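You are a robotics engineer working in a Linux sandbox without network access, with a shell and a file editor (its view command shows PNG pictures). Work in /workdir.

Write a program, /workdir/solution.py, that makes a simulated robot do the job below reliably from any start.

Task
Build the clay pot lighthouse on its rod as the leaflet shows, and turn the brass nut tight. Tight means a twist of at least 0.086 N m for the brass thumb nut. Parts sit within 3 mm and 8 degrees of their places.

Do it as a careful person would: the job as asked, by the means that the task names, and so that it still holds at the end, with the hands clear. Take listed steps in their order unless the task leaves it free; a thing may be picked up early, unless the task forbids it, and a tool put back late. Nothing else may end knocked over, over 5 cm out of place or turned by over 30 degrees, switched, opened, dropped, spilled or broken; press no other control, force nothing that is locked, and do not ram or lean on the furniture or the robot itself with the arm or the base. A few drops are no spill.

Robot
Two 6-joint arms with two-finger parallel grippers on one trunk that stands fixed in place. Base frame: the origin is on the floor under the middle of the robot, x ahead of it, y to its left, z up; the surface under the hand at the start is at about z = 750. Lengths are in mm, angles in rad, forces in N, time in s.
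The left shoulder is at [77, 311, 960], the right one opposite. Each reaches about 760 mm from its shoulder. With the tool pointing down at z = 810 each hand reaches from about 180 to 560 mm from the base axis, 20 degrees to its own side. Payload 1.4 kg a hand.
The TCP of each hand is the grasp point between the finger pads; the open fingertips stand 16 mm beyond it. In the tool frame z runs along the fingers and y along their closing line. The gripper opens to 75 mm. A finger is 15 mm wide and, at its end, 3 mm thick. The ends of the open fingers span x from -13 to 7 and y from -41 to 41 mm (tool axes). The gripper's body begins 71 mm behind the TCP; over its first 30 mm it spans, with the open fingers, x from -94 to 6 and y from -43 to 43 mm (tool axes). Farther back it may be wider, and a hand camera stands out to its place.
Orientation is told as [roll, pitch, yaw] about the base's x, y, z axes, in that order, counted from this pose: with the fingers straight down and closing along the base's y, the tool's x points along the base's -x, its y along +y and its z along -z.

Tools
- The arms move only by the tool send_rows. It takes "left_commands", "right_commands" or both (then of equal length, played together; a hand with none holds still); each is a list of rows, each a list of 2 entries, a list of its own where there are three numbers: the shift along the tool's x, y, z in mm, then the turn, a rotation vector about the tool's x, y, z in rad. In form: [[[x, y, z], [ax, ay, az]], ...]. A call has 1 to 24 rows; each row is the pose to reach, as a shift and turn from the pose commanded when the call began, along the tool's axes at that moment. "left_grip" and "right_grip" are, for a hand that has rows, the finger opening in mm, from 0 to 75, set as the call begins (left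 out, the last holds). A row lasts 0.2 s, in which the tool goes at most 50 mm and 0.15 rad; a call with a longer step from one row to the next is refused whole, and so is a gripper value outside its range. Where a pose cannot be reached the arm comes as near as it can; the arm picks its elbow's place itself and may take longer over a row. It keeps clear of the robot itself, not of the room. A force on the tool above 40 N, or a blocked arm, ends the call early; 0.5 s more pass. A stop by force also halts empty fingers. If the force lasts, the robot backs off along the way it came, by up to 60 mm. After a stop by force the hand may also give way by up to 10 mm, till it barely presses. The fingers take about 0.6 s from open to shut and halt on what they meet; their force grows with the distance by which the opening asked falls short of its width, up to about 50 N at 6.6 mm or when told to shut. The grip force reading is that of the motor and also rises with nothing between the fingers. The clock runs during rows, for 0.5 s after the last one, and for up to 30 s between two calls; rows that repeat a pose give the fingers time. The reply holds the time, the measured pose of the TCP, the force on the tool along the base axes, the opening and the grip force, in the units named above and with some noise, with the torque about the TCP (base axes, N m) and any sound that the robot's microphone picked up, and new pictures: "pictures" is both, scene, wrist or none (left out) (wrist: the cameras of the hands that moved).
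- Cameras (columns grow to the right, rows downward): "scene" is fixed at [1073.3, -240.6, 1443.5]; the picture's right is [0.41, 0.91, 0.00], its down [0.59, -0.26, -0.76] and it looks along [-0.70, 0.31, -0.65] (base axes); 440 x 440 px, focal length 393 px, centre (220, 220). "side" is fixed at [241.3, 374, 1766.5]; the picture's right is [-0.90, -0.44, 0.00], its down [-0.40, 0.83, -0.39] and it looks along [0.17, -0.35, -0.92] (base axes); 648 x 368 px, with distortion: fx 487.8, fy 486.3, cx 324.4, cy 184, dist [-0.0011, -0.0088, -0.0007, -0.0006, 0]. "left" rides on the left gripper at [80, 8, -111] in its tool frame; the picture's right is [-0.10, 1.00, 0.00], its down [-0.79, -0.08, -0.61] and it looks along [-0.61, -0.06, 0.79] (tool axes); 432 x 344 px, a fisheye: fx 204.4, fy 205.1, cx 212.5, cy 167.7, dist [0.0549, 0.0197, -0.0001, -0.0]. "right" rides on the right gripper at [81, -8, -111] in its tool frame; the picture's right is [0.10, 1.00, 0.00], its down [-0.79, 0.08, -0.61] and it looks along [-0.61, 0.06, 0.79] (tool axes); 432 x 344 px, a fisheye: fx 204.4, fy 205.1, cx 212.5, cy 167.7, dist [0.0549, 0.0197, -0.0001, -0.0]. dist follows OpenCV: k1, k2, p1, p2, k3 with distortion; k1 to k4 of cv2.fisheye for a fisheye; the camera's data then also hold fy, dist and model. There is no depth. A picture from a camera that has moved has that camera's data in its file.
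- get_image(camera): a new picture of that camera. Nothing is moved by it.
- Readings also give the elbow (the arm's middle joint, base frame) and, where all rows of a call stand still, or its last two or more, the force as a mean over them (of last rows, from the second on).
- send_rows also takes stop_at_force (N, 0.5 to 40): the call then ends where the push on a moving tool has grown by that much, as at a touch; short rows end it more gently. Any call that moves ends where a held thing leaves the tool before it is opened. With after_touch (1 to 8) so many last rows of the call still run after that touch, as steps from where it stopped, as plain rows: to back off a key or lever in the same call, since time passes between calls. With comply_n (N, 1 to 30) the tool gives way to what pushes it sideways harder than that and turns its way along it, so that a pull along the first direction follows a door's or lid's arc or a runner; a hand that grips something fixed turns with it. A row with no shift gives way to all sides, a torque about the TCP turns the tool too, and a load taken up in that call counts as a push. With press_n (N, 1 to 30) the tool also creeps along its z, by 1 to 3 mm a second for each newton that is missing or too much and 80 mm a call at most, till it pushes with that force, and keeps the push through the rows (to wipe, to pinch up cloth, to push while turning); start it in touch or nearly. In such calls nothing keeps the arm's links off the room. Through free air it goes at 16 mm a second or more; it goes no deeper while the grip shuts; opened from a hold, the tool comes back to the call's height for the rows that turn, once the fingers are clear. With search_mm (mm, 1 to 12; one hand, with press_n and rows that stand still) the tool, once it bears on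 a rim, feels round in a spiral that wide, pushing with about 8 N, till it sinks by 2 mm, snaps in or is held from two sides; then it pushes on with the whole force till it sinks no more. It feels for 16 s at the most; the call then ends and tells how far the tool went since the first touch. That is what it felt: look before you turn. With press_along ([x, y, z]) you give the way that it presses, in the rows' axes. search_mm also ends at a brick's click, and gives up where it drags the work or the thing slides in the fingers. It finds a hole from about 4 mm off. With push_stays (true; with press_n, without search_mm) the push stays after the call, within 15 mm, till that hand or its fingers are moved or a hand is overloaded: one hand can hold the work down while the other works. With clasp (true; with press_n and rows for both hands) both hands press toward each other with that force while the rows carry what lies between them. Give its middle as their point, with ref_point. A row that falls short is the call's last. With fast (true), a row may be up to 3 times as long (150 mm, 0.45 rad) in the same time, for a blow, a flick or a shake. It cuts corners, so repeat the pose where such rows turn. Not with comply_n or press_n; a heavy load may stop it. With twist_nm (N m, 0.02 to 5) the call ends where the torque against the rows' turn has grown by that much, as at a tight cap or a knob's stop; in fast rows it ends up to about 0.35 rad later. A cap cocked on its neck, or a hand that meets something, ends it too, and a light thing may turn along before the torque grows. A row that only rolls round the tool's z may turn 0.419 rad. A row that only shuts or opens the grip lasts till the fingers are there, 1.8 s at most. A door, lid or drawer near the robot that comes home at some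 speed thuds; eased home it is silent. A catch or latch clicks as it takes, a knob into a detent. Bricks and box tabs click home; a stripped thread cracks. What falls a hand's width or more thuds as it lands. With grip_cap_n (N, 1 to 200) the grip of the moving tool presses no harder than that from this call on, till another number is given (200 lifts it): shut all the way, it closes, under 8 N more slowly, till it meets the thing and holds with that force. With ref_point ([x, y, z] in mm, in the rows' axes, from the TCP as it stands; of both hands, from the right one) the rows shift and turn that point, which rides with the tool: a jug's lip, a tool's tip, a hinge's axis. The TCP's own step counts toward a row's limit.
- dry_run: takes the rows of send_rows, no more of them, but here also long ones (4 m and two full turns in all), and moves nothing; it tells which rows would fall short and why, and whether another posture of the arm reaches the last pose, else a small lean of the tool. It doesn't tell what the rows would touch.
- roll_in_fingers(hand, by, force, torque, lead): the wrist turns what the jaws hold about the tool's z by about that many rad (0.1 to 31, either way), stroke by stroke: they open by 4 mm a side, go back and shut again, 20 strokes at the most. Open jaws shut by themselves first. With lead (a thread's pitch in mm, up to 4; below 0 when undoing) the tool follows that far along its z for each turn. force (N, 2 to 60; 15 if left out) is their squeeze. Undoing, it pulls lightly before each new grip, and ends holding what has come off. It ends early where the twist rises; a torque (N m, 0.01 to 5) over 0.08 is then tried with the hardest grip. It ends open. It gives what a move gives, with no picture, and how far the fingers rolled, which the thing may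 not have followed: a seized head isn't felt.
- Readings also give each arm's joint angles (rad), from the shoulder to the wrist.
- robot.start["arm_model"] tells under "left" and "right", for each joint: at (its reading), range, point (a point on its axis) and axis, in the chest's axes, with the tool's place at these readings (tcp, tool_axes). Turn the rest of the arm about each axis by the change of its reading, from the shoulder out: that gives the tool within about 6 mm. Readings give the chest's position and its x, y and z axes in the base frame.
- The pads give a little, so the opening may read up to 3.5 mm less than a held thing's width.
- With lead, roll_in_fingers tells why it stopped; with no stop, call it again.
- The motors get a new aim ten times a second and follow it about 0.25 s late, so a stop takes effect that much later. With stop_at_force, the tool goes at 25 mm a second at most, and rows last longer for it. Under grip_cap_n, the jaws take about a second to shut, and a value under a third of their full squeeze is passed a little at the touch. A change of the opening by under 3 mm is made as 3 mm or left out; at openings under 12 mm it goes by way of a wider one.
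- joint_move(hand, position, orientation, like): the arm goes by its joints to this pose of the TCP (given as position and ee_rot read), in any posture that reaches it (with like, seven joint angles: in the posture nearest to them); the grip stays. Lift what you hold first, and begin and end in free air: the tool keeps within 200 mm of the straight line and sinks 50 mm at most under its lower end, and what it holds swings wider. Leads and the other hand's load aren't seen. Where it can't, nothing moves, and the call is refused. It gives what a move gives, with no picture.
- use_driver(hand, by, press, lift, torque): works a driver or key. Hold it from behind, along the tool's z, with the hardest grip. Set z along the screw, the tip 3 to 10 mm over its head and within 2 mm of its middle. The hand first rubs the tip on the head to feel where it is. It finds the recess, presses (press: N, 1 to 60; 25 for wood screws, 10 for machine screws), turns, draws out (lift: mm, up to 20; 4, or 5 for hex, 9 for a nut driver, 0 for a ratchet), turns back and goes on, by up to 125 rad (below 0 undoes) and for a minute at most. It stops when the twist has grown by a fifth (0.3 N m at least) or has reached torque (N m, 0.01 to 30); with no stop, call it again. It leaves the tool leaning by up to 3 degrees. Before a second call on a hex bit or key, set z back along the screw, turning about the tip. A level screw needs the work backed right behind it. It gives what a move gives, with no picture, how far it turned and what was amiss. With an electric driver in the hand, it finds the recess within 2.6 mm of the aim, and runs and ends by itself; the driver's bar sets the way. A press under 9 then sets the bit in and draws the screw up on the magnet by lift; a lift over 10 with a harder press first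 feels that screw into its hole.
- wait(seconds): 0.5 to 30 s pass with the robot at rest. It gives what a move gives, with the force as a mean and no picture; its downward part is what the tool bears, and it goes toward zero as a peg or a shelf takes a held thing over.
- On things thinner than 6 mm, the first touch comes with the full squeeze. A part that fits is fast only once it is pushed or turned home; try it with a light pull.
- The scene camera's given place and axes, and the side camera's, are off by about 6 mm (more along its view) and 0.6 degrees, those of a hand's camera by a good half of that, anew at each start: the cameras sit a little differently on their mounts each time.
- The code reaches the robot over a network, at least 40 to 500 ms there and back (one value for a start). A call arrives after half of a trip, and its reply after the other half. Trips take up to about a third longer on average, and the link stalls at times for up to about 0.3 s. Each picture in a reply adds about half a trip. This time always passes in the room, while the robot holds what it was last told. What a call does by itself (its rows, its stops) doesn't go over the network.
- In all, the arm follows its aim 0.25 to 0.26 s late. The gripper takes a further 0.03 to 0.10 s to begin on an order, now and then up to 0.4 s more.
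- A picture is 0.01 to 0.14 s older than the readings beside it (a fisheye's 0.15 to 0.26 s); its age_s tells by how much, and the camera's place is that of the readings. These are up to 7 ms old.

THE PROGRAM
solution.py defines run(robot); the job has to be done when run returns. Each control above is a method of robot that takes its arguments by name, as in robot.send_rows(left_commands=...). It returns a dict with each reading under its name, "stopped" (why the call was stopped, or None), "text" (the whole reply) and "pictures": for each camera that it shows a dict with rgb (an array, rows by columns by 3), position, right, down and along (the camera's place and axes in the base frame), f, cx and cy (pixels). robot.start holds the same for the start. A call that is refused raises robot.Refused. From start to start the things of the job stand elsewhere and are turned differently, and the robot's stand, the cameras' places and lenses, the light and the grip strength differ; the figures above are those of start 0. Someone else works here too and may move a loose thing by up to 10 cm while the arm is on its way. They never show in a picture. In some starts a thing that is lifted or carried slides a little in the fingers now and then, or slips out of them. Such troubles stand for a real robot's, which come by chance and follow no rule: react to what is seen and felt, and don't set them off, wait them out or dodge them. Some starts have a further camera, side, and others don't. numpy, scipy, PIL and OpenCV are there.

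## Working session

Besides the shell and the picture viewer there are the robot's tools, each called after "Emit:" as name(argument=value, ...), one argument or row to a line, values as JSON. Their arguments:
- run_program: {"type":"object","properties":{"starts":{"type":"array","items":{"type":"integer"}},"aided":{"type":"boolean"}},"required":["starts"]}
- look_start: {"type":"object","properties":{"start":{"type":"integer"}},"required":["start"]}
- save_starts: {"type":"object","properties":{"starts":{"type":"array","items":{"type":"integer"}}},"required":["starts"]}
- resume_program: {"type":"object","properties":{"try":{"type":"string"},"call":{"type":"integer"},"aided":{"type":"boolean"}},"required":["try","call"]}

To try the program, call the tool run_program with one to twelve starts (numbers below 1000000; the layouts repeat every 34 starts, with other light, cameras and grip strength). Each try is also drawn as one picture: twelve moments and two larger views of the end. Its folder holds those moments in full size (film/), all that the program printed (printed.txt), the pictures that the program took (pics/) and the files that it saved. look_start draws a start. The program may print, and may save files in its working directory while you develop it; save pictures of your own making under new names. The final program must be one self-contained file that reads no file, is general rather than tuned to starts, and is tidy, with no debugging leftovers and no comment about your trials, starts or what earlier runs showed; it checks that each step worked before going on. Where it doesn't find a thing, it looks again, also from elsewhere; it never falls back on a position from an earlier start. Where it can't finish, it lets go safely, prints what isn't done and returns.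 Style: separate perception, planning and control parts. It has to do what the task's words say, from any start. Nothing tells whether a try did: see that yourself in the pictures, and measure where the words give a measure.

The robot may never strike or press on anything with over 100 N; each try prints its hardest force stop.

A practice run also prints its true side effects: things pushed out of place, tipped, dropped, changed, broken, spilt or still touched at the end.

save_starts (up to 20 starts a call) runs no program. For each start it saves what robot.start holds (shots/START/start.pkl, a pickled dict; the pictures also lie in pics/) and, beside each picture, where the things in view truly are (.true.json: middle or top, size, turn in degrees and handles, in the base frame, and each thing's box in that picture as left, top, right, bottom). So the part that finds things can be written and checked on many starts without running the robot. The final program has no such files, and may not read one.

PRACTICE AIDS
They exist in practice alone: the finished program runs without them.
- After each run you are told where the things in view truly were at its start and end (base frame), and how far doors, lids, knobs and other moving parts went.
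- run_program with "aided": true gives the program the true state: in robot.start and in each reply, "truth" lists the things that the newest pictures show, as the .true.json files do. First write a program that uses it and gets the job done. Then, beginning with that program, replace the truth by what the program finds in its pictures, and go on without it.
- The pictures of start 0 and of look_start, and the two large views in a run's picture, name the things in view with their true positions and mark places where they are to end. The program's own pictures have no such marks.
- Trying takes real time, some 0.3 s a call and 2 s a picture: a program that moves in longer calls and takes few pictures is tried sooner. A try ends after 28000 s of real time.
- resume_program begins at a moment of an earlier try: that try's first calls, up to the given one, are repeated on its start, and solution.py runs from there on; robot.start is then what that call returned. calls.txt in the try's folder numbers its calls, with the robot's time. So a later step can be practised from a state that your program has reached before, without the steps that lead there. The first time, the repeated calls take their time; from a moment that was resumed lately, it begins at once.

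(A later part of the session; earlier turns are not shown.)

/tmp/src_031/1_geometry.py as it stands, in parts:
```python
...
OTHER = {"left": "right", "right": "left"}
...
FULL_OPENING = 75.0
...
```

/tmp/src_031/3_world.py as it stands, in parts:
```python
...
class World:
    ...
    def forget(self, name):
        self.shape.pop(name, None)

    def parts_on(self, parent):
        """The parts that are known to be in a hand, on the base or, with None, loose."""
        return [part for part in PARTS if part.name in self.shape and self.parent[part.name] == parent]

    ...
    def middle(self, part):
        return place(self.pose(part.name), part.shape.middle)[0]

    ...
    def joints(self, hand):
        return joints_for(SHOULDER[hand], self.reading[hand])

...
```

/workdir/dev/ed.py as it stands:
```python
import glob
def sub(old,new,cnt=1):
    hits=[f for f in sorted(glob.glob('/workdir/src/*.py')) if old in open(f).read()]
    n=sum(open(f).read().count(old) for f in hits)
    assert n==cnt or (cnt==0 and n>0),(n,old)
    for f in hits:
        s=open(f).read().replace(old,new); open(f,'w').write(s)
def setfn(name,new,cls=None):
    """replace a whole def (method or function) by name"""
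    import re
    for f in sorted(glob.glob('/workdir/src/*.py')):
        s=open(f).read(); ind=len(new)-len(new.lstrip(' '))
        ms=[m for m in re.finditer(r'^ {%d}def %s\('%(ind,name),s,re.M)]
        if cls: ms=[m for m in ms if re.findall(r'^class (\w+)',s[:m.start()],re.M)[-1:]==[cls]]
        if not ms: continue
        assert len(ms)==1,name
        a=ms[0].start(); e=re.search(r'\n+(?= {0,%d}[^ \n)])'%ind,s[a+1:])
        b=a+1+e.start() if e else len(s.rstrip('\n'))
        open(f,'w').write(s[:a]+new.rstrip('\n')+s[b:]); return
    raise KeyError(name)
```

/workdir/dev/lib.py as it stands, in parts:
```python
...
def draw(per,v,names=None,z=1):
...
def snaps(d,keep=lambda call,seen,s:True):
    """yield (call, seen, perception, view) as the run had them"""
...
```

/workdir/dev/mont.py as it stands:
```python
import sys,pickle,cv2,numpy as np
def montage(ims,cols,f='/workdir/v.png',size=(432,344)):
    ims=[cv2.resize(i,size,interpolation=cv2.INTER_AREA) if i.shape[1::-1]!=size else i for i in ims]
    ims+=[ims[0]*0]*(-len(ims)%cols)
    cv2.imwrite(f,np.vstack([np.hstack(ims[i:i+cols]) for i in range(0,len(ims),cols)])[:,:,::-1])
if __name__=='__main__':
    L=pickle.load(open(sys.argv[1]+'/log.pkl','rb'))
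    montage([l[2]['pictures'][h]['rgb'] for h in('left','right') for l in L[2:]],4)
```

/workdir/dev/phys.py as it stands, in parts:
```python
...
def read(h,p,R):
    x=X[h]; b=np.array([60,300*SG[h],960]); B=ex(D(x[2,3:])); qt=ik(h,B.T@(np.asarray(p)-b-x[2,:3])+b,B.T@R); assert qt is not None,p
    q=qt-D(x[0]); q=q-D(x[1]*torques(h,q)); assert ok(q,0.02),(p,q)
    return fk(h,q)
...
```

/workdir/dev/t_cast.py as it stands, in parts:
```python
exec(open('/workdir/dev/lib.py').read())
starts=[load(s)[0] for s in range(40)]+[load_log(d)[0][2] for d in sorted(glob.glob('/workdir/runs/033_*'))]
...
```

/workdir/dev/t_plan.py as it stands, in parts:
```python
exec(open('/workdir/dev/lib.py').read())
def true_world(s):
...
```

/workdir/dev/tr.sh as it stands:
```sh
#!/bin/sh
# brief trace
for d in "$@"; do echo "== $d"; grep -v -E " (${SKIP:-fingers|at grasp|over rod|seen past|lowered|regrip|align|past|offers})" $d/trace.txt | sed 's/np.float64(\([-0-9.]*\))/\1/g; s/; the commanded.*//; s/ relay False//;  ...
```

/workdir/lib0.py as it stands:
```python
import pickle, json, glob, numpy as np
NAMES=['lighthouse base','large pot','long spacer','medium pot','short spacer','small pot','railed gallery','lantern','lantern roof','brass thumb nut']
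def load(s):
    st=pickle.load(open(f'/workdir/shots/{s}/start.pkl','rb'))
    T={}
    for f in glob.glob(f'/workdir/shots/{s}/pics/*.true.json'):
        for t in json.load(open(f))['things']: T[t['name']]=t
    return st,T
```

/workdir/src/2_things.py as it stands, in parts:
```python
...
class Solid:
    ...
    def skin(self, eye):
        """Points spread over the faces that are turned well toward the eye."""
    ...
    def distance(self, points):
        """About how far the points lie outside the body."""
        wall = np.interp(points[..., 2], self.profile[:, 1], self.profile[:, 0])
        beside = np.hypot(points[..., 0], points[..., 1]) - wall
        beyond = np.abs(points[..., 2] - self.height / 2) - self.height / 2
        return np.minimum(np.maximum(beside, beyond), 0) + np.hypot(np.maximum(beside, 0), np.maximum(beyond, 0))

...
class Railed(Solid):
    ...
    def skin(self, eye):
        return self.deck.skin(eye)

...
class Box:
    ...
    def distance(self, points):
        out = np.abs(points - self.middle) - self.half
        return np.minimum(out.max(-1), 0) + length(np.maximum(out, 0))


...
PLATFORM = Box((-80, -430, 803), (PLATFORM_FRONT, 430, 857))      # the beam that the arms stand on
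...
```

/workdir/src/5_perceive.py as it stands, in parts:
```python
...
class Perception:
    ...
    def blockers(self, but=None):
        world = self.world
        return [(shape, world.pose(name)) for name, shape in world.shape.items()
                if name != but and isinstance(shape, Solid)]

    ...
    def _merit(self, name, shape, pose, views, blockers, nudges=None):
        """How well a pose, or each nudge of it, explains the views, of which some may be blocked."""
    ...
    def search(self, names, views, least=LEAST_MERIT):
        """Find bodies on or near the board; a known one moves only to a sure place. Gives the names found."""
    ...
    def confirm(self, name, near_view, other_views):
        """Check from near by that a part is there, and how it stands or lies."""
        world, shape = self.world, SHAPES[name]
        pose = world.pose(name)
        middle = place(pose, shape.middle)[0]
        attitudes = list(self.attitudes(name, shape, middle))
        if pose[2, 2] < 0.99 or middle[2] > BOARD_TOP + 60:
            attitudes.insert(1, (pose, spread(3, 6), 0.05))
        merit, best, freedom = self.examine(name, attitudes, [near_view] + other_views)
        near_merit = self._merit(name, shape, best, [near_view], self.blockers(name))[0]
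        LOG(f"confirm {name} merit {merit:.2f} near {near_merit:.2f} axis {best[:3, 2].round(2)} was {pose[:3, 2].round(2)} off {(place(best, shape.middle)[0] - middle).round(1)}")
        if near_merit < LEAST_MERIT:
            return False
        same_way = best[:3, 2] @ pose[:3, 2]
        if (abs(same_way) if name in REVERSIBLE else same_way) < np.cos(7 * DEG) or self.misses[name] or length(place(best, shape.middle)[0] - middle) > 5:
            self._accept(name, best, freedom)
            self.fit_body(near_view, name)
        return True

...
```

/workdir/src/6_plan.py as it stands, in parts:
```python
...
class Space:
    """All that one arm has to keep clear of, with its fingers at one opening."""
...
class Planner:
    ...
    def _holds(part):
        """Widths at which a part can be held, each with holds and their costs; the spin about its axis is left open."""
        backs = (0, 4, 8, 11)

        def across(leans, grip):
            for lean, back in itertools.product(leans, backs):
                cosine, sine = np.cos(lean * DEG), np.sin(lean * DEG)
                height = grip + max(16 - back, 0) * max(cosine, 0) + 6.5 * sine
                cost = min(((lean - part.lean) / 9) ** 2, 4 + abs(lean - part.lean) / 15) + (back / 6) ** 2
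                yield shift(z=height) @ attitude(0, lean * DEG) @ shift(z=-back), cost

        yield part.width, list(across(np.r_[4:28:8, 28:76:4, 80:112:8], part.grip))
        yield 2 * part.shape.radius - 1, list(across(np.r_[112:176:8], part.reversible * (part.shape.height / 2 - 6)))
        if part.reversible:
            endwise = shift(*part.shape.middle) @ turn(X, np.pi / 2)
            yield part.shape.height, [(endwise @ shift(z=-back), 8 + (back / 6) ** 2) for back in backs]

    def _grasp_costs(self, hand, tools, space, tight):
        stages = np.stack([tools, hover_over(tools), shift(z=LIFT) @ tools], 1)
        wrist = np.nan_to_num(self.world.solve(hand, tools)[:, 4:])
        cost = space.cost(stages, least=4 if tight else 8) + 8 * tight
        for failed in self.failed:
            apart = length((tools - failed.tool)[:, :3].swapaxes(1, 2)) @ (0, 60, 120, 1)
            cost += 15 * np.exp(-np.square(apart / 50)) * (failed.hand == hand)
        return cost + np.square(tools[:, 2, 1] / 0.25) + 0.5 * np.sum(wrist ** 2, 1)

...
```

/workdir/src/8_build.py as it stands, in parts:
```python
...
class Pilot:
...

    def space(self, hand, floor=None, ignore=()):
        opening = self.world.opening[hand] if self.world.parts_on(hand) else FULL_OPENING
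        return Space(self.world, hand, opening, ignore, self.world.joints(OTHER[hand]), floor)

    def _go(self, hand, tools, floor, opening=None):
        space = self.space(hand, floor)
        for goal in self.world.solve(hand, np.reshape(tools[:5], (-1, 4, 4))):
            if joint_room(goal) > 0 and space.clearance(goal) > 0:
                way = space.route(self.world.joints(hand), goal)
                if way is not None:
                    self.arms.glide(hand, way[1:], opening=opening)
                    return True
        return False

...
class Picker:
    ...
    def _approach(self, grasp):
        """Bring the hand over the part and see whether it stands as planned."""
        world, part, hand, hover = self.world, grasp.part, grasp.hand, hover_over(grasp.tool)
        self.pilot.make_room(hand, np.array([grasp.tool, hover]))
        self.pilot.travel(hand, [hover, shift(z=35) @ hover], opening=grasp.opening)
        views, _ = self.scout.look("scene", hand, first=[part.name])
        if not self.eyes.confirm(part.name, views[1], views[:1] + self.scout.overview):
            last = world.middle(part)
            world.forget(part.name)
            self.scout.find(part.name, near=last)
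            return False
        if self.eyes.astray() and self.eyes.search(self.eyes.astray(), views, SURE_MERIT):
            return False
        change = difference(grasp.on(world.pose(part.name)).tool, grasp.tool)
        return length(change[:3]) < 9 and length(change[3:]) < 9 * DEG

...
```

```bash
cd /workdir && cat > /tmp/e3.py <<'EOF'
import sys; sys.path.insert(0,'/workdir/dev')
from ed import *
sub('''+ 6.5 * sine''','''+ 6.5 * abs(sine)''')
sub('np.r_[4:28:8, 28:76:4, 80:112:8]','np.r_[-20:28:8, 28:76:4, 80:112:8]')
sub('''        for failed in self.failed:
''','''        eyes = (stages[:, 1] @ self.world.anchor[hand + " camera"])[:, :3, 3]
        cost += 15 * (PLATFORM.distance(np.linspace(eyes, tools[:, :3, 3], 10)).min(0) < 8)      # it blocks the view
        for failed in self.failed:
''')
sub('''        near_merit = self._merit(name, shape, best, [near_view], self.blockers(name))[0]
''','''        blockers = self.blockers(name)
        in_sight = near_view.skin(shape, best, blockers)[1] > 0.4
        near_merit = self._merit(name, shape, best, [near_view], blockers)[0] if in_sight else merit
''')
sub('''            last = world.middle(part)
            world.forget(part.name)
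''','''            last = world.middle(part)
            world.forget(part.name)
            self.planner.failed.append(grasp)
''')
sub('''    def space(self, hand, floor=None, ignore=()):
        opening = self.world.opening[hand] if self.world.parts_on(hand) else FULL_OPENING
        return Space(self.world, hand, opening, ignore, self.world.joints(OTHER[hand]), floor)
''','''    def space(self, hand, floor=None, ignore=(), opening=None):
        world = self.world
        return Space(world, hand, opening or world.opening[hand], ignore, world.joints(OTHER[hand]), floor)
''')
sub('''        space = self.space(hand, floor)
        for goal''','''        space = self.space(hand, floor, opening=opening)
        for goal''')
EOF
python3 /tmp/e3.py; python3 dev/t_plan.py 8 12 24 21 11 23 > /tmp/p1.txt 2>&1 & python3 dev/t_plan.py 1 6 29 2 5 20; wait; cat /tmp/p1.txt;  W=200 sh dev/tr.sh runs/033_start70 | sed -n '/short spacer/,$p' | head -70
```

```text
1  l60:0 r56:1 r60:1 l52:6 r48:0 l36:0 l40:0 r36:0 l36:0 nut [130, 130] 5s
6  l64:1 r56:1 l60:1 r20:9 r48:0 r36:0 r48:1 r36:1 r36:1 nut [0, 130] 4s
29  l60:0 r56:4 r60:0 l44:0 l48:0 l36:0 l40:0 l36:0 l36:0 nut [130, 60] 6s
2  l60:1 l56:1 r56:1 r80:24 r48:1 l36:0 l40:0 r36:0 l40:2 nut [130, 130] 5s
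5  r60:0 l56:2 r60:0 r44:0 r48:0 r36:0 r40:0 r52:5 r36:0 nut [0, 105] 5s
20  r60:1 r60:0 r60:0 r44:1 r48:1 r36:0 r40:0 r36:0 r36:0 nut [0, 120] 6s
8  r60:0 l56:1 l56:2 l44:0 r48:0 r36:0 l12:12> r40:0 r36:0 r36:0 nut [60, 130] 8s
12  l60:1 r56:1 l56:1 r48:4 l20:11 r36:1 l40:0 l36:0 r36:0 nut [130, 130] 6s
24  l60:0 l56:1 r60:1 r44:0 r68:16 l44:2 r40:0 r36:0 r36:0 nut [128, 105] 7s
21  r60:2 l56:1 r60:0 l44:0 r48:0 l52:9 r40:0 r36:0 r36:0 nut [130, 130] 5s
11  r60:0 r56:1 l56:1 r44:0 l48:0 l44:3 l52:4 r36:0 l40:2 nut [128, 112] 6s
23  l60:0 r56:1 l56:1 r44:0 l48:1 l36:0 l68:8 r36:0 r36:0 nut [130, 128] 5s
276/306 grasp short spacer right lean 112 cost 32.0 open 35 relay True at [ 555. -207. 767.] z [ 0.4 0. -0.9]
279/313 confirm short spacer merit 0.89 near 0.84 axis [1. 0.01 0.02] was [1. 0.02 0.06] off [-2.1 -0.4 -0.2]
288/322 width 18.3 error [-3.7 -0.8 -1.2]
293/332 set down short spacer [[ 0.5 0.9 0. ]
 [360.6 126.4 768.3]] [ 0.42 0.54 3.25 0.07 -0.04 -0.01]
301/341 grasp short spacer left lean 52 cost 5.3 open 46 at [373. 148. 775.] z [-0.3 -0.5 -0.8]
305/349 confirm short spacer merit 0.99 near 1.05 axis [ 0.49 0.87 -0.08] was [ 0.49 0.87 -0.04] off [-0.3 -0.3 -1.1]
314/360 width 18.3 error [-6.1 2.5 -9.4]
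335/386 seat [-0.5 -0.9 0.1] [-0.4 0.1] base [417.5 -21.4]
335/386 grasp small pot right lean 48 cost 0.3 open 74 at [238. 102. 777.] z [ 0.1 0.7 -0.7]
338/391 confirm small pot merit 1.11 near 1.11 axis [0. 0. 1.] was [0. 0. 1.] off [ 0.2 0.5 -0.4]
342/397 width 39.8 error [-2.8 -7. -5.1]
369/426 TROUBLE the right arm stopped: stopped in row 1 (right hand): the arm was blocked
374/435 set down small pot [[ 0. 0. 1. ]
 [368.8 140. 759. ]] [-0.85 0.14 0.43 -0.01 -0.07 -0. ]
383/444 grasp small pot left lean 48 cost 0.3 open 74 at [372. 140. 777.] z [ 0.6 -0.4 -0.7]
387/452 confirm small pot merit 0.58 near 0.57 axis [-0.37 -0.87 -0.32] was [0. 0. 1.] off [-20.8 -2.7 -1.6]
387/452 grasp small pot left lean 68 cost 6.7 open 74 at [351. 143. 780.] z [ 0.3 0.6 -0.8]
390/458 confirm small pot merit 1.13 near 0.00 axis [0. 0. 1.] was [-0.43 -0.85 -0.31] off [-8.2 1.4 4.1]
394/458 found {'small pot': [[0.0, -0.0, 1.0], [341.7, 140.8, 759.0]]}
394/458 grasp small pot right lean 48 cost 0.3 open 74 at [342. 141. 777.] z [ 0.5 0.5 -0.7]
398/469 confirm small pot merit 0.99 near 0.97 axis [0. 0. 1.] was [ 0. -0. 1.] off [ 1.7 1.8 -0.6]
400/473 TROUBLE the right arm stopped: stopped in row 4 (right hand): the force on the tool passed its limit at 40 N (the readings are from after the stop)
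400/473 grasp small pot left lean 48 cost 0.3 open 74 at [342. 141. 777.] z [ 0.5 -0.5 -0.7]
404/481 confirm small pot merit 1.14 near 1.14 axis [0. 0. 1.] was [0. 0. 1.] off [ 0.6 -0.5 -0.6]
409/488 width 44.1 error [-2. 0.8 -0.6]
437/515 seat [ 1.1 -0.7 0.7] [-0.4 -0.4] base [416.7 -22. ]
437/515 grasp railed gallery left lean 36 cost 0.0 open 75 at [289. -94. 780.] z [ 0.3 -0.5 -0.8]
441/521 confirm railed gallery merit 1.14 near 1.16 axis [0. 0. 1.] was [-0. 0. 1.] off [ 0.6 -1. -1.4]
448/529 width 51.5 error [-0.3 0.3 0.4]
477/558 seat [0. 0.3 2. ] [-0.2 -0.4] base [417.3 -23. ]
477/558 grasp lantern left lean 40 cost 0.0 open 52 at [537. 13. 787.] z [ 0.6 -0.3 -0.8]
480/562 confirm lantern merit 1.10 near 1.05 axis [-0. 0. 1.] was [-0.01 0.01 1. ] off [-0.6 0.6 -0.5]
489/572 width 25.0 error [ 0.6 -1.2 1.3]
579/649 seat [-0.4 -0.3 0.6] [-1.1 -1.5] base [417.6 -22.7]
579/649 grasp lantern roof right lean 36 cost 0.1 open 68 at [276. 1. 779.] z [ 0.3 0.5 -0.8]
582/652 confirm lantern roof merit 1.25 near 1.25 axis [-0. 0. 1.] was [-0. -0. 1.] off [ 0.5 0.8 -0.8]
591/663 width 41.0 error [-0.4 0.6 0.6]
617/690 seat [-0.5 -1.1 1.4] [-0.5 -0.6] base [417.8 -23. ]
617/690 grasp brass thumb nut left lean 40 cost 0.5 open 50 at [ 226. -265. 780.] z [ 0. -0.6 -0.8]
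621/696 confirm brass thumb nut merit 0.10 near 0.11 axis [0. 0. 1.] was [-0. -0. 1.] off [-14.3 -9.5 -2.2]
625/696 found {'brass thumb nut': [[0.0, -0.0, 1.0], [241.2, -198.5, 759.2]]}
625/696 grasp brass thumb nut left lean 40 cost 0.5 open 50 at [ 241. -198. 778.] z [ 0.2 -0.6 -0.8]
628/700 confirm brass thumb nut merit 0.92 near 0.95 axis [-0. -0. 1.] was [-0. -0. 1.] off [ 0.8 -2.1 -0.5]
631/707 width 0.0 error [-2.3 3.7 -2. ]
632/709 grasp brass thumb nut right lean 36 cost 0.9 open 50 at [ 241. -197. 779.] z [ 0.1 0.6 -0.8]
636/717 confirm brass thumb nut merit 0.93 near 0.99 axis [-0. 0. 1.] was [-0. -0. 1.] off [ 0.5 3.4 -1.2]
642/725 width 22.2 error [-1.3 0.7 0.4]
655/740 nut down [-0.5 -1.3 -3.2] first turn 44.0
660/745 seat [-0.1 -0.8 8.3] [ 1.4 -0.3] base [417.7 -23.4]
660/745 sweep right [103. -28.]
781/1005 free [[0.0, 0.05, 0.03, 0.01], [0.0, -0.0, -0.02, -0.03]]
789/1016 twist [0.06 0.11] 14.1
790/1018 twist [-0.01 0.09] 15.0
791/1020 twist [0.07 0.06] 13.3
792/1021 twist [0.02 0.07] 11.9
800/1034 twist [0.06 0.02] 13.6
801/1035 twist [0. 0.05] 14.3
802/1037 twist [0.03 0.09] 14.3
803/1039 twist [0.01 0.07] 13.7
811/1050 twist [0.17 0.37] 13.8
812/1052 twist [0.08 0.32] 11.9
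813/1054 twist [0.27 0.3 ] 11.7
814/1055 twist [0.29 0.22] 11.8
818/1064 real 2490 cpu 56
```

```bash
cd /workdir; awk -F/ '$1>=300 && $1<=404' runs/033_start70/trace.txt | cut -c1-220; cat dev/calls.py; python3 dev/calls.py runs/033_start70 335 372
```

```text
301/341 grasp short spacer left lean 52 cost 5.3 open 46 relay False at [373. 148. 775.] z [-0.3 -0.5 -0.8]
305/349 confirm short spacer merit 0.99 near 1.05 axis [ 0.49  0.87 -0.08] was [ 0.49  0.87 -0.04] off [-0.3 -0.3 -1.1]
307/352 at grasp [-0.5 -0.8 -7.6] True
314/360 width 18.3 error [-6.1  2.5 -9.4]
321/374 over rod [-4.   0.9  2.2] hold [-1.94  0.01  1.9  -0.    0.01 -0.  ] [['base', 'brass', 'raile', 'short'], ['base', 'lante', 'short']]
325/376 align [-0.6 -0.3  1.6] sd [0.41 0.56 0.39] [[True, True], [True, True]] tilt [-0.3 -0.1]
328/380 past 7.9 [-0.2, -0.2, 0.2]
330/380 seen past [-0.8 -0.2  9. ]
331/383 lowered [-0.1  1.7 -2.5] short 1.5 [0.2, 0.6, 1.1]
335/386 seat [-0.5 -0.9  0.1] [-0.4  0.1] [[True, True], [True, True]] base [417.5 -21.4]
335/386 grasp small pot right lean 48 cost 0.3 open 74 relay False at [238. 102. 777.] z [ 0.1  0.7 -0.7]
338/391 confirm small pot merit 1.11 near 1.11 axis [0. 0. 1.] was [0. 0. 1.] off [ 0.2  0.5 -0.4]
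340/393 at grasp [-1.   1.8 -1.3] True
342/397 width 39.8 error [-2.8 -7.  -5.1]
349/409 over rod [-0.2  2.5  2.7] hold [ 0.24 -0.39  1.11 -0.   -0.04  0.  ] [['base', 'lante', 'small'], ['base', 'brass', 'lante', 'raile', 'small']]
358/417 align [-3.7 -3.8 -5.6] sd [0.94 1.15 0.59] [[True, False], [False, True]] tilt [-5.1 -4.4]
366/422 align [-2.7 -1.7 -5.8] sd [1.   1.28 0.66] [[True, False], [False, True]] tilt [-9.4 -8.1]
369/426 TROUBLE the right arm stopped: stopped in row 1 (right hand): the arm was blocked; the commanded pose is now the measured one
374/435 set down small pot [[  0.    0.    1. ]
383/444 grasp small pot left lean 48 cost 0.3 open 74 relay False at [372. 140. 777.] z [ 0.6 -0.4 -0.7]
387/452 confirm small pot merit 0.58 near 0.57 axis [-0.37 -0.87 -0.32] was [0. 0. 1.] off [-20.8  -2.7  -1.6]
387/452 grasp small pot left lean 68 cost 6.7 open 74 relay False at [351. 143. 780.] z [ 0.3  0.6 -0.8]
390/458 confirm small pot merit 1.13 near 0.00 axis [0. 0. 1.] was [-0.43 -0.85 -0.31] off [-8.2  1.4  4.1]
394/458 offers [('small pot', [np.float64(0.16), np.float64(0.34), np.float64(1.12)])]
394/458 found {'small pot': [[0.0, -0.0, 1.0], [341.7, 140.8, 759.0]]}
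394/458 grasp small pot right lean 48 cost 0.3 open 74 relay False at [342. 141. 777.] z [ 0.5  0.5 -0.7]
398/469 confirm small pot merit 0.99 near 0.97 axis [0. 0. 1.] was [ 0. -0.  1.] off [ 1.7  1.8 -0.6]
400/473 TROUBLE the right arm stopped: stopped in row 4 (right hand): the force on the tool passed its limit at 40 N (the readings are from after the stop); the commanded pose is now the measured one
400/473 grasp small pot left lean 48 cost 0.3 open 74 relay False at [342. 141. 777.] z [ 0.5 -0.5 -0.7]
404/481 confirm small pot merit 1.14 near 1.14 axis [0. 0. 1.] was [0. 0. 1.] off [ 0.6 -0.5 -0.6]
import sys,pickle,numpy as np
L=pickle.load(open(sys.argv[1]+'/log.pkl','rb')); a=int(sys.argv[2]); b=int(sys.argv[3])
for k,(n,kw,r) in list(enumerate(L))[a:b+1]:
    if n=='get_image': print(k,'img',kw['camera']); continue
    h='left' if 'left_commands' in kw else 'right'
    print(k,n[:4],h[0],len(kw.get(h+'_commands',[])),kw.get(h+'_grip',''),kw.get('grip_cap_n',''),'t%.1f'%r['time'],r[h+'_position'],np.round(r[h+'_ee_rot'],2),'F',r[h+'_force'],'M',r[h+'_moment'][2],'w',r[h+'_gripper_width'],r[h+'_finger_force'],r.get('stopped') or '', [l for l in r.get('text','').split('\n') if 'sound' in l.lower()] or '')
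335 img right
336 send r 15 74  t390.6 [236.0, 80.1, 822.4] [ 0.08 -0.81  1.37] F [0.2, 0.2, 0.9] M -0.01 w 74.9 0.1  
337 img scene
338 img right
339 send r 4   t392.9 [240.0, 97.8, 773.1] [ 0.08 -0.81  1.38] F [0.1, -1.5, 0.9] M -0.02 w 74.9 0.0  
340 img right
341 send r 1   t394.1 [240.2, 99.3, 772.5] [ 0.08 -0.81  1.38] F [0.6, -1.0, 0.2] M 0.03 w 74.9 0.1  
342 send r 1 0 15 t397.1 [242.7, 105.6, 776.5] [ 0.07 -0.84  1.38] F [0.2, 0.8, 1.2] M 0.01 w 39.8 6.5  
343 send r 1 0 200 t398.2 [245.2, 110.3, 782.7] [ 0.06 -0.86  1.4 ] F [0.9, 1.4, 1.2] M -0.02 w 24.2 56.5  
344 send r 4   t399.6 [246.6, 109.7, 824.4] [ 0.06 -0.86  1.39] F [-0.3, 0.5, -0.6] M 0.01 w 24.2 56.6  
345 send l 14   t403.1 [360.2, 379.0, 1058.0] [ 0.01 -0.51 -0.18] F [0.5, 0.4, 0.4] M -0.05 w 45.6 0.0  
346 send r 12   t406.2 [419.2, -28.4, 1011.6] [ 0.07 -0.79  0.86] F [-2.3, 0.0, -0.5] M -0.02 w 24.2 56.4  
347 send l 11 75.0  t409.1 [262.4, 59.5, 1006.1] [-0.01 -0.89 -0.5 ] F [-0.3, 0.9, -0.9] M -0.03 w 74.9 0.1  
348 img right
349 img left
350 send r 5   t411.4 [423.5, -23.8, 959.5] [ 0.05 -0.87  0.88] F [-0.1, 1.0, 0.3] M 0.0 w 24.2 56.2  
351 send r 1   t412.3 [424.7, -21.7, 957.8] [ 0.04 -0.89  0.89] F [1.1, 1.3, 1.9] M 0.0 w 24.2 56.0  
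352 send r 1   t413.2 [424.3, -21.0, 958.1] [ 0.03 -0.91  0.9 ] F [2.1, 2.5, 2.8] M -0.01 w 24.2 56.0  
353 send r 1   t414.0 [425.7, -21.2, 957.4] [ 0.02 -0.93  0.9 ] F [1.6, 1.9, 3.2] M -0.03 w 24.2 55.9  
354 send r 1   t414.9 [424.1, -22.4, 957.6] [ 0.02 -0.94  0.91] F [2.0, 1.7, 3.0] M 0.02 w 24.2 55.8  
355 send r 1   t415.8 [424.9, -21.5, 957.4] [ 0.   -0.96  0.92] F [2.1, 2.1, 4.3] M -0.01 w 24.2 55.7  
356 send r 1   t416.6 [424.9, -21.4, 957.4] [-0.01 -0.98  0.93] F [2.2, 2.2, 4.7] M -0.01 w 24.2 56.1  
357 img right
358 img left
359 send r 1   t418.2 [425.3, -21.3, 957.1] [-0.02 -1.    0.94] F [1.7, 2.0, 5.9] M 0.01 w 24.2 56.0  
360 send r 1   t419.0 [425.2, -22.8, 957.3] [-0.03 -1.02  0.96] F [2.1, 1.6, 5.4] M -0.06 w 24.2 56.1  
361 send r 1   t419.9 [425.4, -23.5, 957.3] [-0.04 -1.03  0.96] F [1.4, 1.9, 6.1] M -0.06 w 24.2 55.7  
362 send r 1   t420.7 [425.8, -23.3, 957.2] [-0.05 -1.05  0.98] F [0.4, 2.6, 6.3] M -0.02 w 24.2 56.1  
363 send r 1   t421.6 [425.3, -22.8, 956.9] [-0.07 -1.06  0.99] F [1.7, 2.7, 8.0] M -0.04 w 24.2 56.1  
364 send r 1   t422.5 [425.4, -22.5, 957.0] [-0.08 -1.08  1.  ] F [1.8, 2.4, 8.1] M -0.01 w 24.2 55.8  
365 img right
366 img left
367 send r 1   t423.9 [425.6, -22.3, 956.5] [-0.09 -1.09  1.02] F [2.3, 3.1, 8.6] M -0.04 w 24.2 55.6  
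368 send r 1   t424.8 [426.1, -22.1, 955.9] [-0.11 -1.1   1.03] F [0.1, 2.7, 8.3] M -0.02 w 24.2 56.0  
369 send r 1   t426.1 [429.9, -16.1, 965.8] [-0.16 -1.17  1.09] F [0.0, -0.4, -0.1] M -0.02 w 24.2 55.7 stopped in row 1 (right hand): the arm was blocked; the commanded pose is now the measured one 
370 send r 1 0  t427.0 [427.3, -18.2, 961.1] [-0.13 -1.14  1.06] F [0.8, -0.2, 0.1] M 0.01 w 24.2 55.7  
371 send r 4   t428.5 [423.3, -22.2, 998.5] [-0.08 -1.09  1.01] F [-0.5, -0.5, -1.5] M -0.03 w 24.2 56.2  
372 send l 11   t431.4 [361.7, 378.9, 1057.0] [ 0.   -0.5  -0.18] F [0.8, 0.5, 0.8] M 0.0 w 74.9 0.0  
```

```bash
cd /workdir && python3 dev/calls.py runs/033_start70 279 288; python3 dev/calls.py runs/033_start70 305 316; cat > /tmp/v1.py <<'EOF'
exec(open('/workdir/dev/lib.py').read())
d=sys.argv[1]; calls=list(map(int,sys.argv[2:])); ims=[]
for call,seen,per,v in snaps(d,lambda c,s,_:c in calls):
    im=draw(per,v,z=2); cv2.putText(im,str(call),(10,30),0,1,(255,255,0),2); ims.append(im)
montage(ims,min(3,len(ims)),size=(648,516))
EOF
cp /tmp/v1.py dev/show.py; python3 dev/show.py runs/033_start70 305 307 338 340 348 357
```

```text
279 img right
280 send r 5   t315.0 [550.8, -208.9, 764.8] [ 0.01 -0.4   0.  ] F [-0.1, -1.2, 0.8] M -0.01 w 34.3 0.0  
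281 img right
282 send r 1   t316.1 [551.4, -210.2, 762.9] [ 0.01 -0.4   0.  ] F [-2.3, -0.2, 2.0] M 0.0 w 34.3 0.1  
283 send r 1   t317.0 [551.4, -210.2, 762.9] [ 0.01 -0.4   0.  ] F [-1.6, -0.2, 1.2] M -0.01 w 34.3 0.1  
284 send r 1   t317.9 [551.4, -210.2, 762.8] [ 0.01 -0.4   0.  ] F [-2.3, 1.7, 1.8] M 0.01 w 34.3 0.0  
285 send r 1   t318.7 [551.4, -210.2, 762.9] [ 0.01 -0.4   0.  ] F [-3.1, -0.1, 2.9] M 0.01 w 34.3 0.0  
286 send r 1   t319.6 [551.8, -210.4, 762.8] [ 0.01 -0.4   0.  ] F [-2.9, -0.7, 2.7] M 0.01 w 34.3 0.0  
287 send r 1   t320.4 [551.7, -210.0, 762.8] [ 0.01 -0.4   0.  ] F [-2.0, 0.2, 3.5] M 0.0 w 34.3 0.1  
288 send r 1 0 15 t322.3 [555.5, -209.4, 762.6] [ 0.02 -0.41  0.  ] F [-2.3, -1.3, 2.4] M 0.01 w 18.3 12.1  
305 img left
306 send l 5   t351.7 [364.1, 144.9, 778.2] [0.03 0.69 1.07] F [-2.6, 1.7, 2.6] M 0.21 w 45.6 0.0  
307 img left
308 send l 1   t353.0 [364.5, 145.0, 778.0] [0.04 0.7  1.07] F [-3.4, 2.3, 9.1] M 0.36 w 45.2 0.1  
309 send l 1   t353.8 [365.4, 144.5, 777.9] [0.04 0.7  1.08] F [-3.4, 2.5, 11.4] M 0.51 w 45.2 0.1  
310 send l 1   t354.7 [365.8, 144.6, 777.9] [0.03 0.7  1.07] F [-3.8, 3.4, 13.1] M 0.55 w 45.2 0.1  
311 send l 1   t355.5 [366.0, 144.1, 778.6] [0.04 0.71 1.08] F [-4.8, 4.1, 14.3] M 0.58 w 45.2 0.1  
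312 send l 1   t356.4 [366.3, 143.8, 778.6] [0.04 0.71 1.08] F [-6.5, 5.3, 17.6] M 0.78 w 44.9 0.1  
313 send l 1   t357.2 [366.4, 143.7, 778.9] [0.03 0.72 1.08] F [-6.8, 5.1, 21.0] M 0.82 w 44.9 0.1  
314 send l 1 0 15 t360.5 [370.6, 141.5, 779.8] [0.02 0.73 1.09] F [-0.7, 2.7, 19.7] M 0.17 w 18.3 15.9  
315 send l 1 0 200 t361.9 [370.6, 141.6, 779.8] [0.02 0.73 1.09] F [-0.9, 3.3, 20.4] M 0.25 w 17.6 51.5  
316 send l 5   t363.6 [371.3, 141.4, 824.5] [0.03 0.73 1.09] F [0.2, 0.3, -0.3] M 0.0 w 17.6 51.3  
```

View /workdir/v.png

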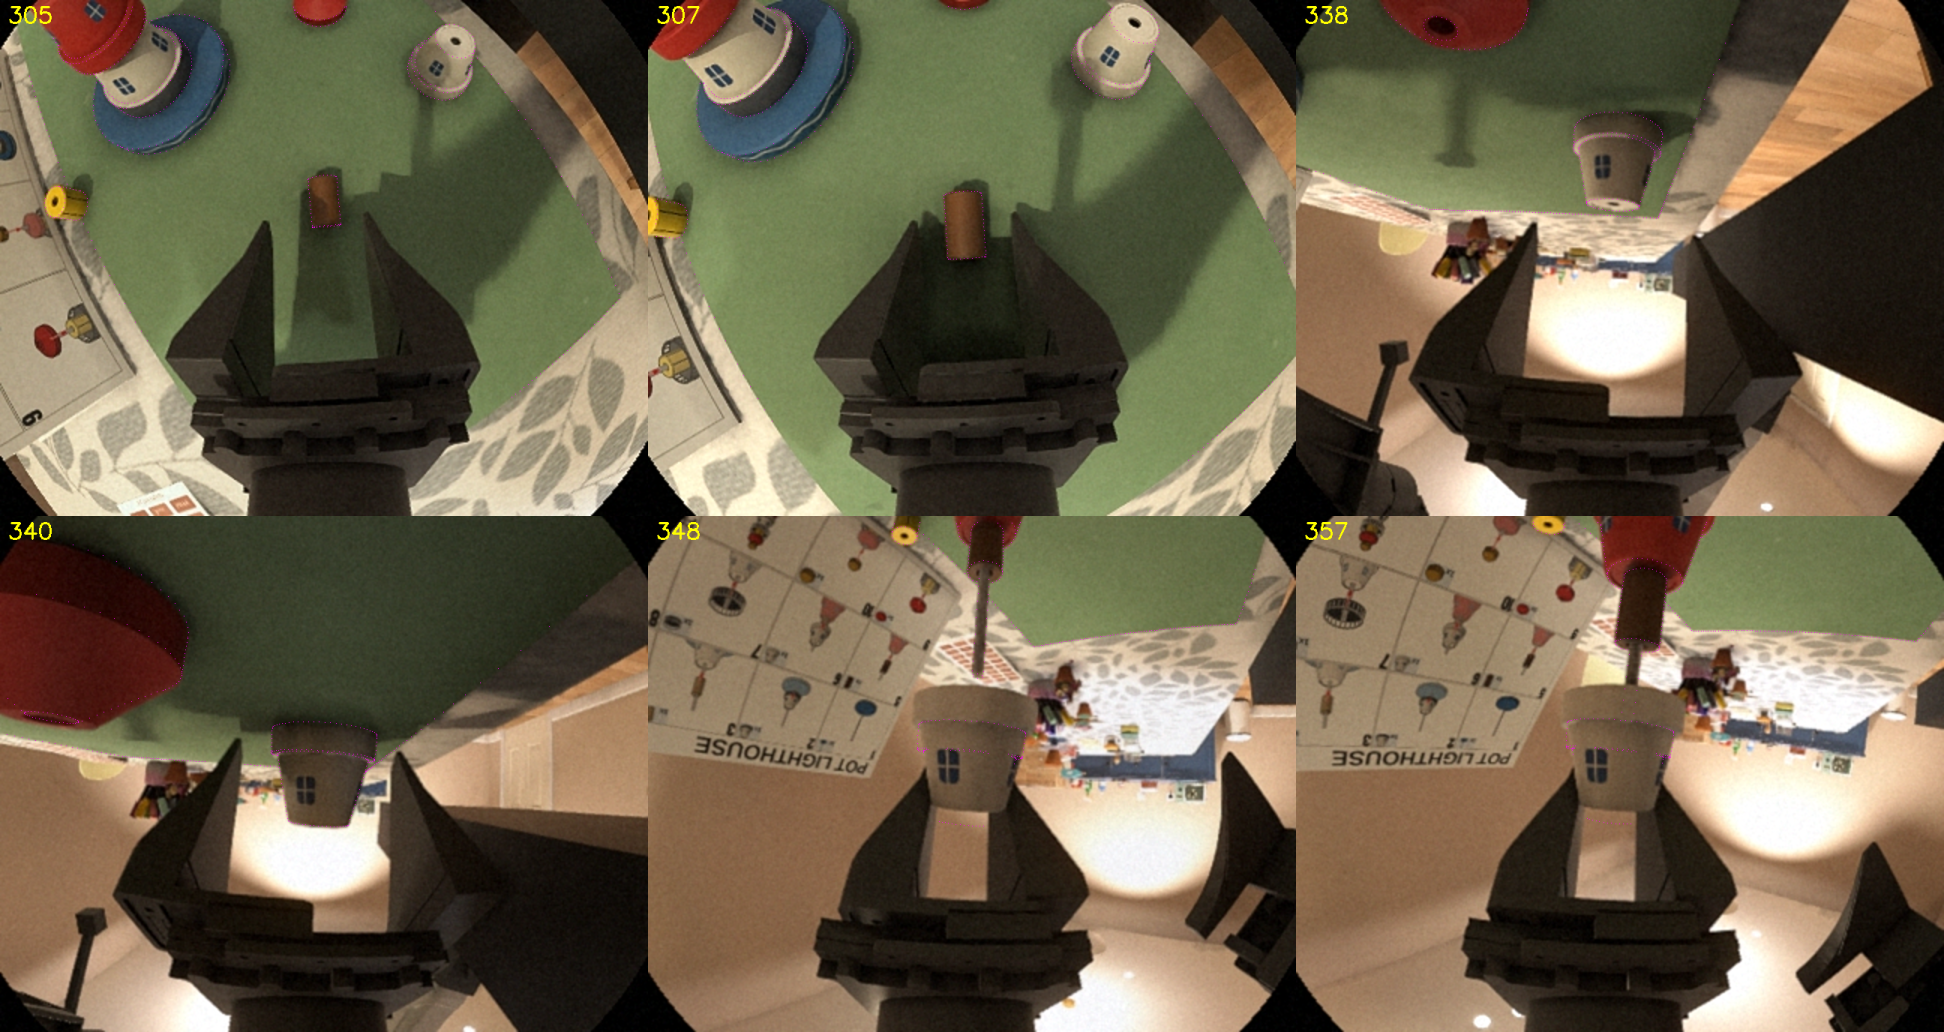

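```bash
cd /workdir && cat > dev/t_width.py <<'EOF'
exec(open('/workdir/dev/lib.py').read())
import re
out={}
for d in sorted(sum((glob.glob(a) for a in sys.argv[1:]),[])):
    if not os.path.exists(d+'/log.pkl'): continue
    L=pickle.load(open(d+'/log.pkl','rb')); name=None
    for l in open(d+'/trace.txt'):
        m=re.search(r' grasp (.*) (left|right) lean (\d+)',l)
        if m: name,h,lean=m.groups()
        m=re.match(r'(\d+)/\d+ width ([\d.]+) error \[(.*)\]',l)
        if m:
            k=int(m[1]); r=L[k+1][2]; p0=[x[2] for x in L[:k] if x[0]=='send_rows'][-1]
            mv=np.array(r[h+'_position'])-p0[h+'_position']
            out.setdefault(name,[]).append(f"{lean}:{m[2]}>{r[h+'_gripper_width']}({np.hypot(*mv[:2]):.0f},{mv[2]:.0f})")
for n,v in out.items(): print(n,' '.join(v),'\n')
EOF
python3 dev/t_width.py 'runs/02[3-9]*' 'runs/03[0-3]*'
```

```text
large pot 60:52.5>52.5(3,40) 60:51.9>51.9(2,41) 60:52.0>52.0(2,40) 60:53.1>53.1(4,38) 60:52.0>52.0(3,41) 60:51.9>49.2(2,42) 60:50.7>50.7(2,40) 60:52.0>52.0(3,39) 60:51.8>51.8(2,38) 60:0.0>74.8(12,50) 60:53.1>52.5(1,-0) 60:54.9>54.6(1,-1) 60:53.5>52.8(1,-0) 60:53.5>52.9(0,-2) 60:53.4>52.6(1,0) 60:52.3>51.9(0,-0) 64:53.6>53.0(1,-2) 60:51.3>50.7(2,1) 60:51.2>50.8(2,2) 60:52.8>52.1(1,-1) 60:52.3>51.9(1,1) 60:53.0>52.5(1,0) 60:51.0>50.4(3,2) 60:52.4>51.9(1,0) 

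long spacer 56:18.2>18.2(2,42) 56:18.2>18.2(1,42) 56:18.6>18.6(2,45) 56:18.4>18.4(2,46) 56:18.6>18.6(1,42) 56:18.2>18.2(2,45) 56:18.1>18.1(1,44) 56:18.3>18.3(2,46) 60:18.3>18.3(0,44) 56:18.4>18.4(1,44) 56:18.2>18.2(2,46) 56:18.2>18.2(1,45) 56:18.3>18.3(2,46) 56:18.4>18.4(2,45) 56:18.2>18.2(2,44) 56:18.2>17.8(2,0) 88:18.3>17.7(1,-3) 56:18.3>17.8(0,-1) 56:18.2>17.6(0,-0) 56:18.3>17.6(1,0) 56:18.2>17.7(1,2) 56:18.2>17.6(0,0) 56:18.2>17.8(1,-1) 60:18.2>17.8(1,2) 56:18.5>17.9(0,-1) 56:18.4>17.9(1,0) 

medium pot 60:44.2>44.2(1,42) 60:44.1>44.1(2,41) 56:42.9>42.9(1,42) 60:45.6>45.6(1,41) 56:47.9>47.9(2,34) 60:45.4>44.8(1,-2) 60:44.4>43.8(1,-1) 60:44.7>44.0(0,-0) 56:47.9>47.2(2,-6) 56:45.6>44.5(1,1) 60:42.9>42.2(2,1) 56:46.8>46.1(2,-3) 56:43.6>42.9(3,1) 60:44.0>43.5(1,-0) 56:44.8>44.2(2,-2) 56:44.0>43.4(1,-0) 60:43.9>43.4(0,-0) 

short spacer 44:18.0>18.0(1,45) 44:18.4>18.4(1,41) 52:18.2>18.2(3,46) 56:18.2>17.6(0,-1) 48:18.4>17.6(0,-2) 88:18.4>18.0(5,-2) 44:18.2>17.8(2,-1) 44:18.2>17.5(2,1) 44:17.8>17.5(2,0) 52:18.2>17.8(1,-1) 52:18.3>17.7(1,-1) 44:18.3>17.6(1,-1) 52:18.4>17.8(0,-0) 112:18.3>17.6(4,0) 52:18.3>17.6(5,1) 44:18.2>17.7(7,-0) 44:18.3>17.9(1,1) 52:18.2>17.8(0,-1) 44:18.5>17.8(0,-1) 112:17.9>17.4(6,-2) 44:18.0>17.7(1,-1) 

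small pot 48:32.7>32.4(1,43) 44:38.1>38.1(2,42) 44:36.5>36.5(3,44) 48:45.3>45.0(0,-0) 48:45.0>44.7(1,-1) 64:45.1>44.7(1,-3) 48:45.5>45.0(1,-1) 48:39.8>24.2(12,10) 48:44.1>43.7(1,0) 48:43.7>43.1(2,1) 48:44.2>43.8(3,0) 48:45.5>45.0(1,-1) 48:44.8>44.2(1,-0) 48:44.4>43.9(1,-0) 48:44.5>43.9(3,0) 48:44.4>43.9(1,-0) 

railed gallery 36:51.3>51.3(1,43) 36:51.0>51.0(2,44) 36:51.2>50.9(2,0) 32:50.7>50.1(1,2) 44:51.3>50.6(2,1) 36:51.1>50.6(1,0) 36:51.5>50.7(1,-1) 36:51.1>50.7(0,-1) 36:51.2>50.8(1,-1) 36:51.2>50.8(0,-1) 52:50.7>50.4(1,-2) 52:51.2>50.7(1,2) 

lantern 36:25.2>25.2(1,44) 40:25.2>25.2(0,44) 112:25.2>24.5(1,2) 90:25.9>25.6(2,-0) 52:24.8>24.5(1,-2) 40:25.4>24.8(1,0) 40:25.2>24.6(1,-0) 40:25.1>24.6(0,-1) 40:25.4>24.8(2,1) 40:25.0>24.6(1,-0) 48:25.1>24.5(2,-2) 52:25.0>24.5(0,-1) 40:25.2>24.5(4,2) 40:25.2>24.4(0,-0) 40:25.3>24.7(0,-1) 

lantern roof 36:40.8>40.8(1,44) 36:40.8>40.8(1,44) 36:41.1>40.5(1,-0) 36:40.8>40.2(1,0) 36:40.9>40.5(0,-1) 36:40.9>40.5(1,-0) 48:40.9>40.3(1,-0) 36:41.0>40.6(0,0) 36:40.9>40.5(1,-0) 36:41.0>40.2(1,-1) 36:40.9>40.3(0,-0) 36:40.3>39.5(2,1) 36:40.9>40.3(0,-0) 36:40.6>40.1(2,0) 

brass thumb nut 36:21.9>21.9(1,42) 36:22.1>22.1(1,44) 144:22.0>21.7(8,-3) 36:22.4>21.7(2,0) 36:22.0>21.6(1,-1) 36:22.2>21.4(1,-1) 36:22.2>21.9(1,-1) 40:22.3>21.8(1,0) 40:0.0>49.9(14,51) 36:22.2>21.4(2,0) 36:22.4>21.9(1,-2) 48:22.2>21.5(1,-2) 40:22.1>21.6(1,-2) 36:22.4>21.8(0,-2) 
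```

```bash
cd /workdir && python3 dev/calls.py runs/033_start70 373 402 | cut -c1-200;  python3 dev/show.py runs/033_start70 393 394 397 398 403 404
```

```text
373 send r 13   t434.7 [364.7, 121.2, 808.8] [-0.13 -0.83 -0.05] F [-0.4, -0.9, -0.1] M 0.0 w 24.2 54.7  
374 img right
375 send r 4   t436.5 [368.2, 126.8, 786.3] [-0.1  -0.94 -0.08] F [-2.2, -3.2, 6.6] M 0.1 w 23.8 54.5  
376 send r 1   t437.3 [372.0, 131.4, 786.5] [-0.09 -0.95 -0.09] F [-0.3, -2.2, 7.7] M 0.06 w 23.8 54.4  
377 send r 1   t438.2 [373.8, 134.0, 786.4] [-0.08 -0.96 -0.09] F [-0.9, -1.5, 8.4] M 0.09 w 23.8 54.8  
378 send r 1   t439.1 [374.1, 134.1, 786.2] [-0.09 -0.98 -0.09] F [-2.3, -2.9, 9.9] M 0.1 w 23.8 54.3  
379 send r 1   t439.9 [374.5, 134.0, 785.8] [-0.09 -0.99 -0.09] F [-2.3, -3.2, 10.9] M 0.09 w 23.8 53.8  
380 send r 1   t440.8 [373.9, 134.9, 785.4] [-0.1  -1.01 -0.08] F [-3.0, -3.0, 14.2] M 0.2 w 23.8 54.4  
381 send r 1   t441.6 [375.1, 134.3, 785.5] [-0.1  -1.02 -0.08] F [-2.3, -4.6, 13.6] M 0.18 w 23.8 54.4  
382 send r 1 52.2  t442.7 [374.3, 135.7, 774.6] [-0.06 -0.96 -0.12] F [2.3, -3.5, 10.2] M 0.23 w 51.9 0.1  
383 send r 4   t444.2 [351.0, 126.8, 812.3] [-0.14 -0.93 -0.07] F [-0.5, -1.2, -0.9] M -0.01 w 51.9 0.0  
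384 send r 18   t449.0 [354.1, -375.7, 1058.4] [ 0.   -0.44  0.15] F [-1.1, -0.5, -0.9] M -0.01 w 51.9 0.1  
385 send l 11 74  t451.8 [353.5, 147.5, 826.5] [-0.   -0.83 -0.52] F [0.0, 0.3, -0.6] M -0.02 w 74.9 0.0  
386 img scene
387 img left
388 send l 20 74  t457.5 [341.1, 129.5, 835.6] [ 0.01  0.72 -2.05] F [1.3, -2.3, -0.3] M 0.04 w 74.9 0.2  
389 img scene
390 img left
391 img scene
392 img side
393 img left
394 img right
395 send l 19   t464.4 [360.3, 378.0, 1057.0] [ 0.01 -0.51 -0.18] F [-0.2, 0.4, -0.5] M 0.0 w 74.9 0.1  
396 send r 19 74  t469.1 [326.6, 114.4, 811.1] [ 0.04 -0.74  0.75] F [0.4, 1.0, 0.3] M 0.03 w 73.7 0.0  
397 img scene
398 img right
399 send r 4   t471.3 [330.2, 120.7, 771.2] [ 0.03 -0.73  0.75] F [0.3, 0.7, -0.3] M -0.05 w 73.7 0.1 stopped in row 4 (right hand): the force on the tool passed its limit at 40 N (the readings are fr
400 send r 5 74  t473.0 [321.0, 109.2, 822.6] [ 0.03 -0.73  0.75] F [0.1, 0.5, -0.4] M 0.01 w 73.7 0.1  
401 send r 18   t477.8 [356.0, -373.5, 1053.7] [ 0.04 -0.48  0.13] F [1.1, 0.4, -0.4] M 0.01 w 73.7 0.0  
402 send l 11 74  t480.7 [325.6, 150.6, 827.1] [-0.01 -0.82 -0.77] F [0.7, 0.9, 1.3] M 0.01 w 74.9 0.1  
```

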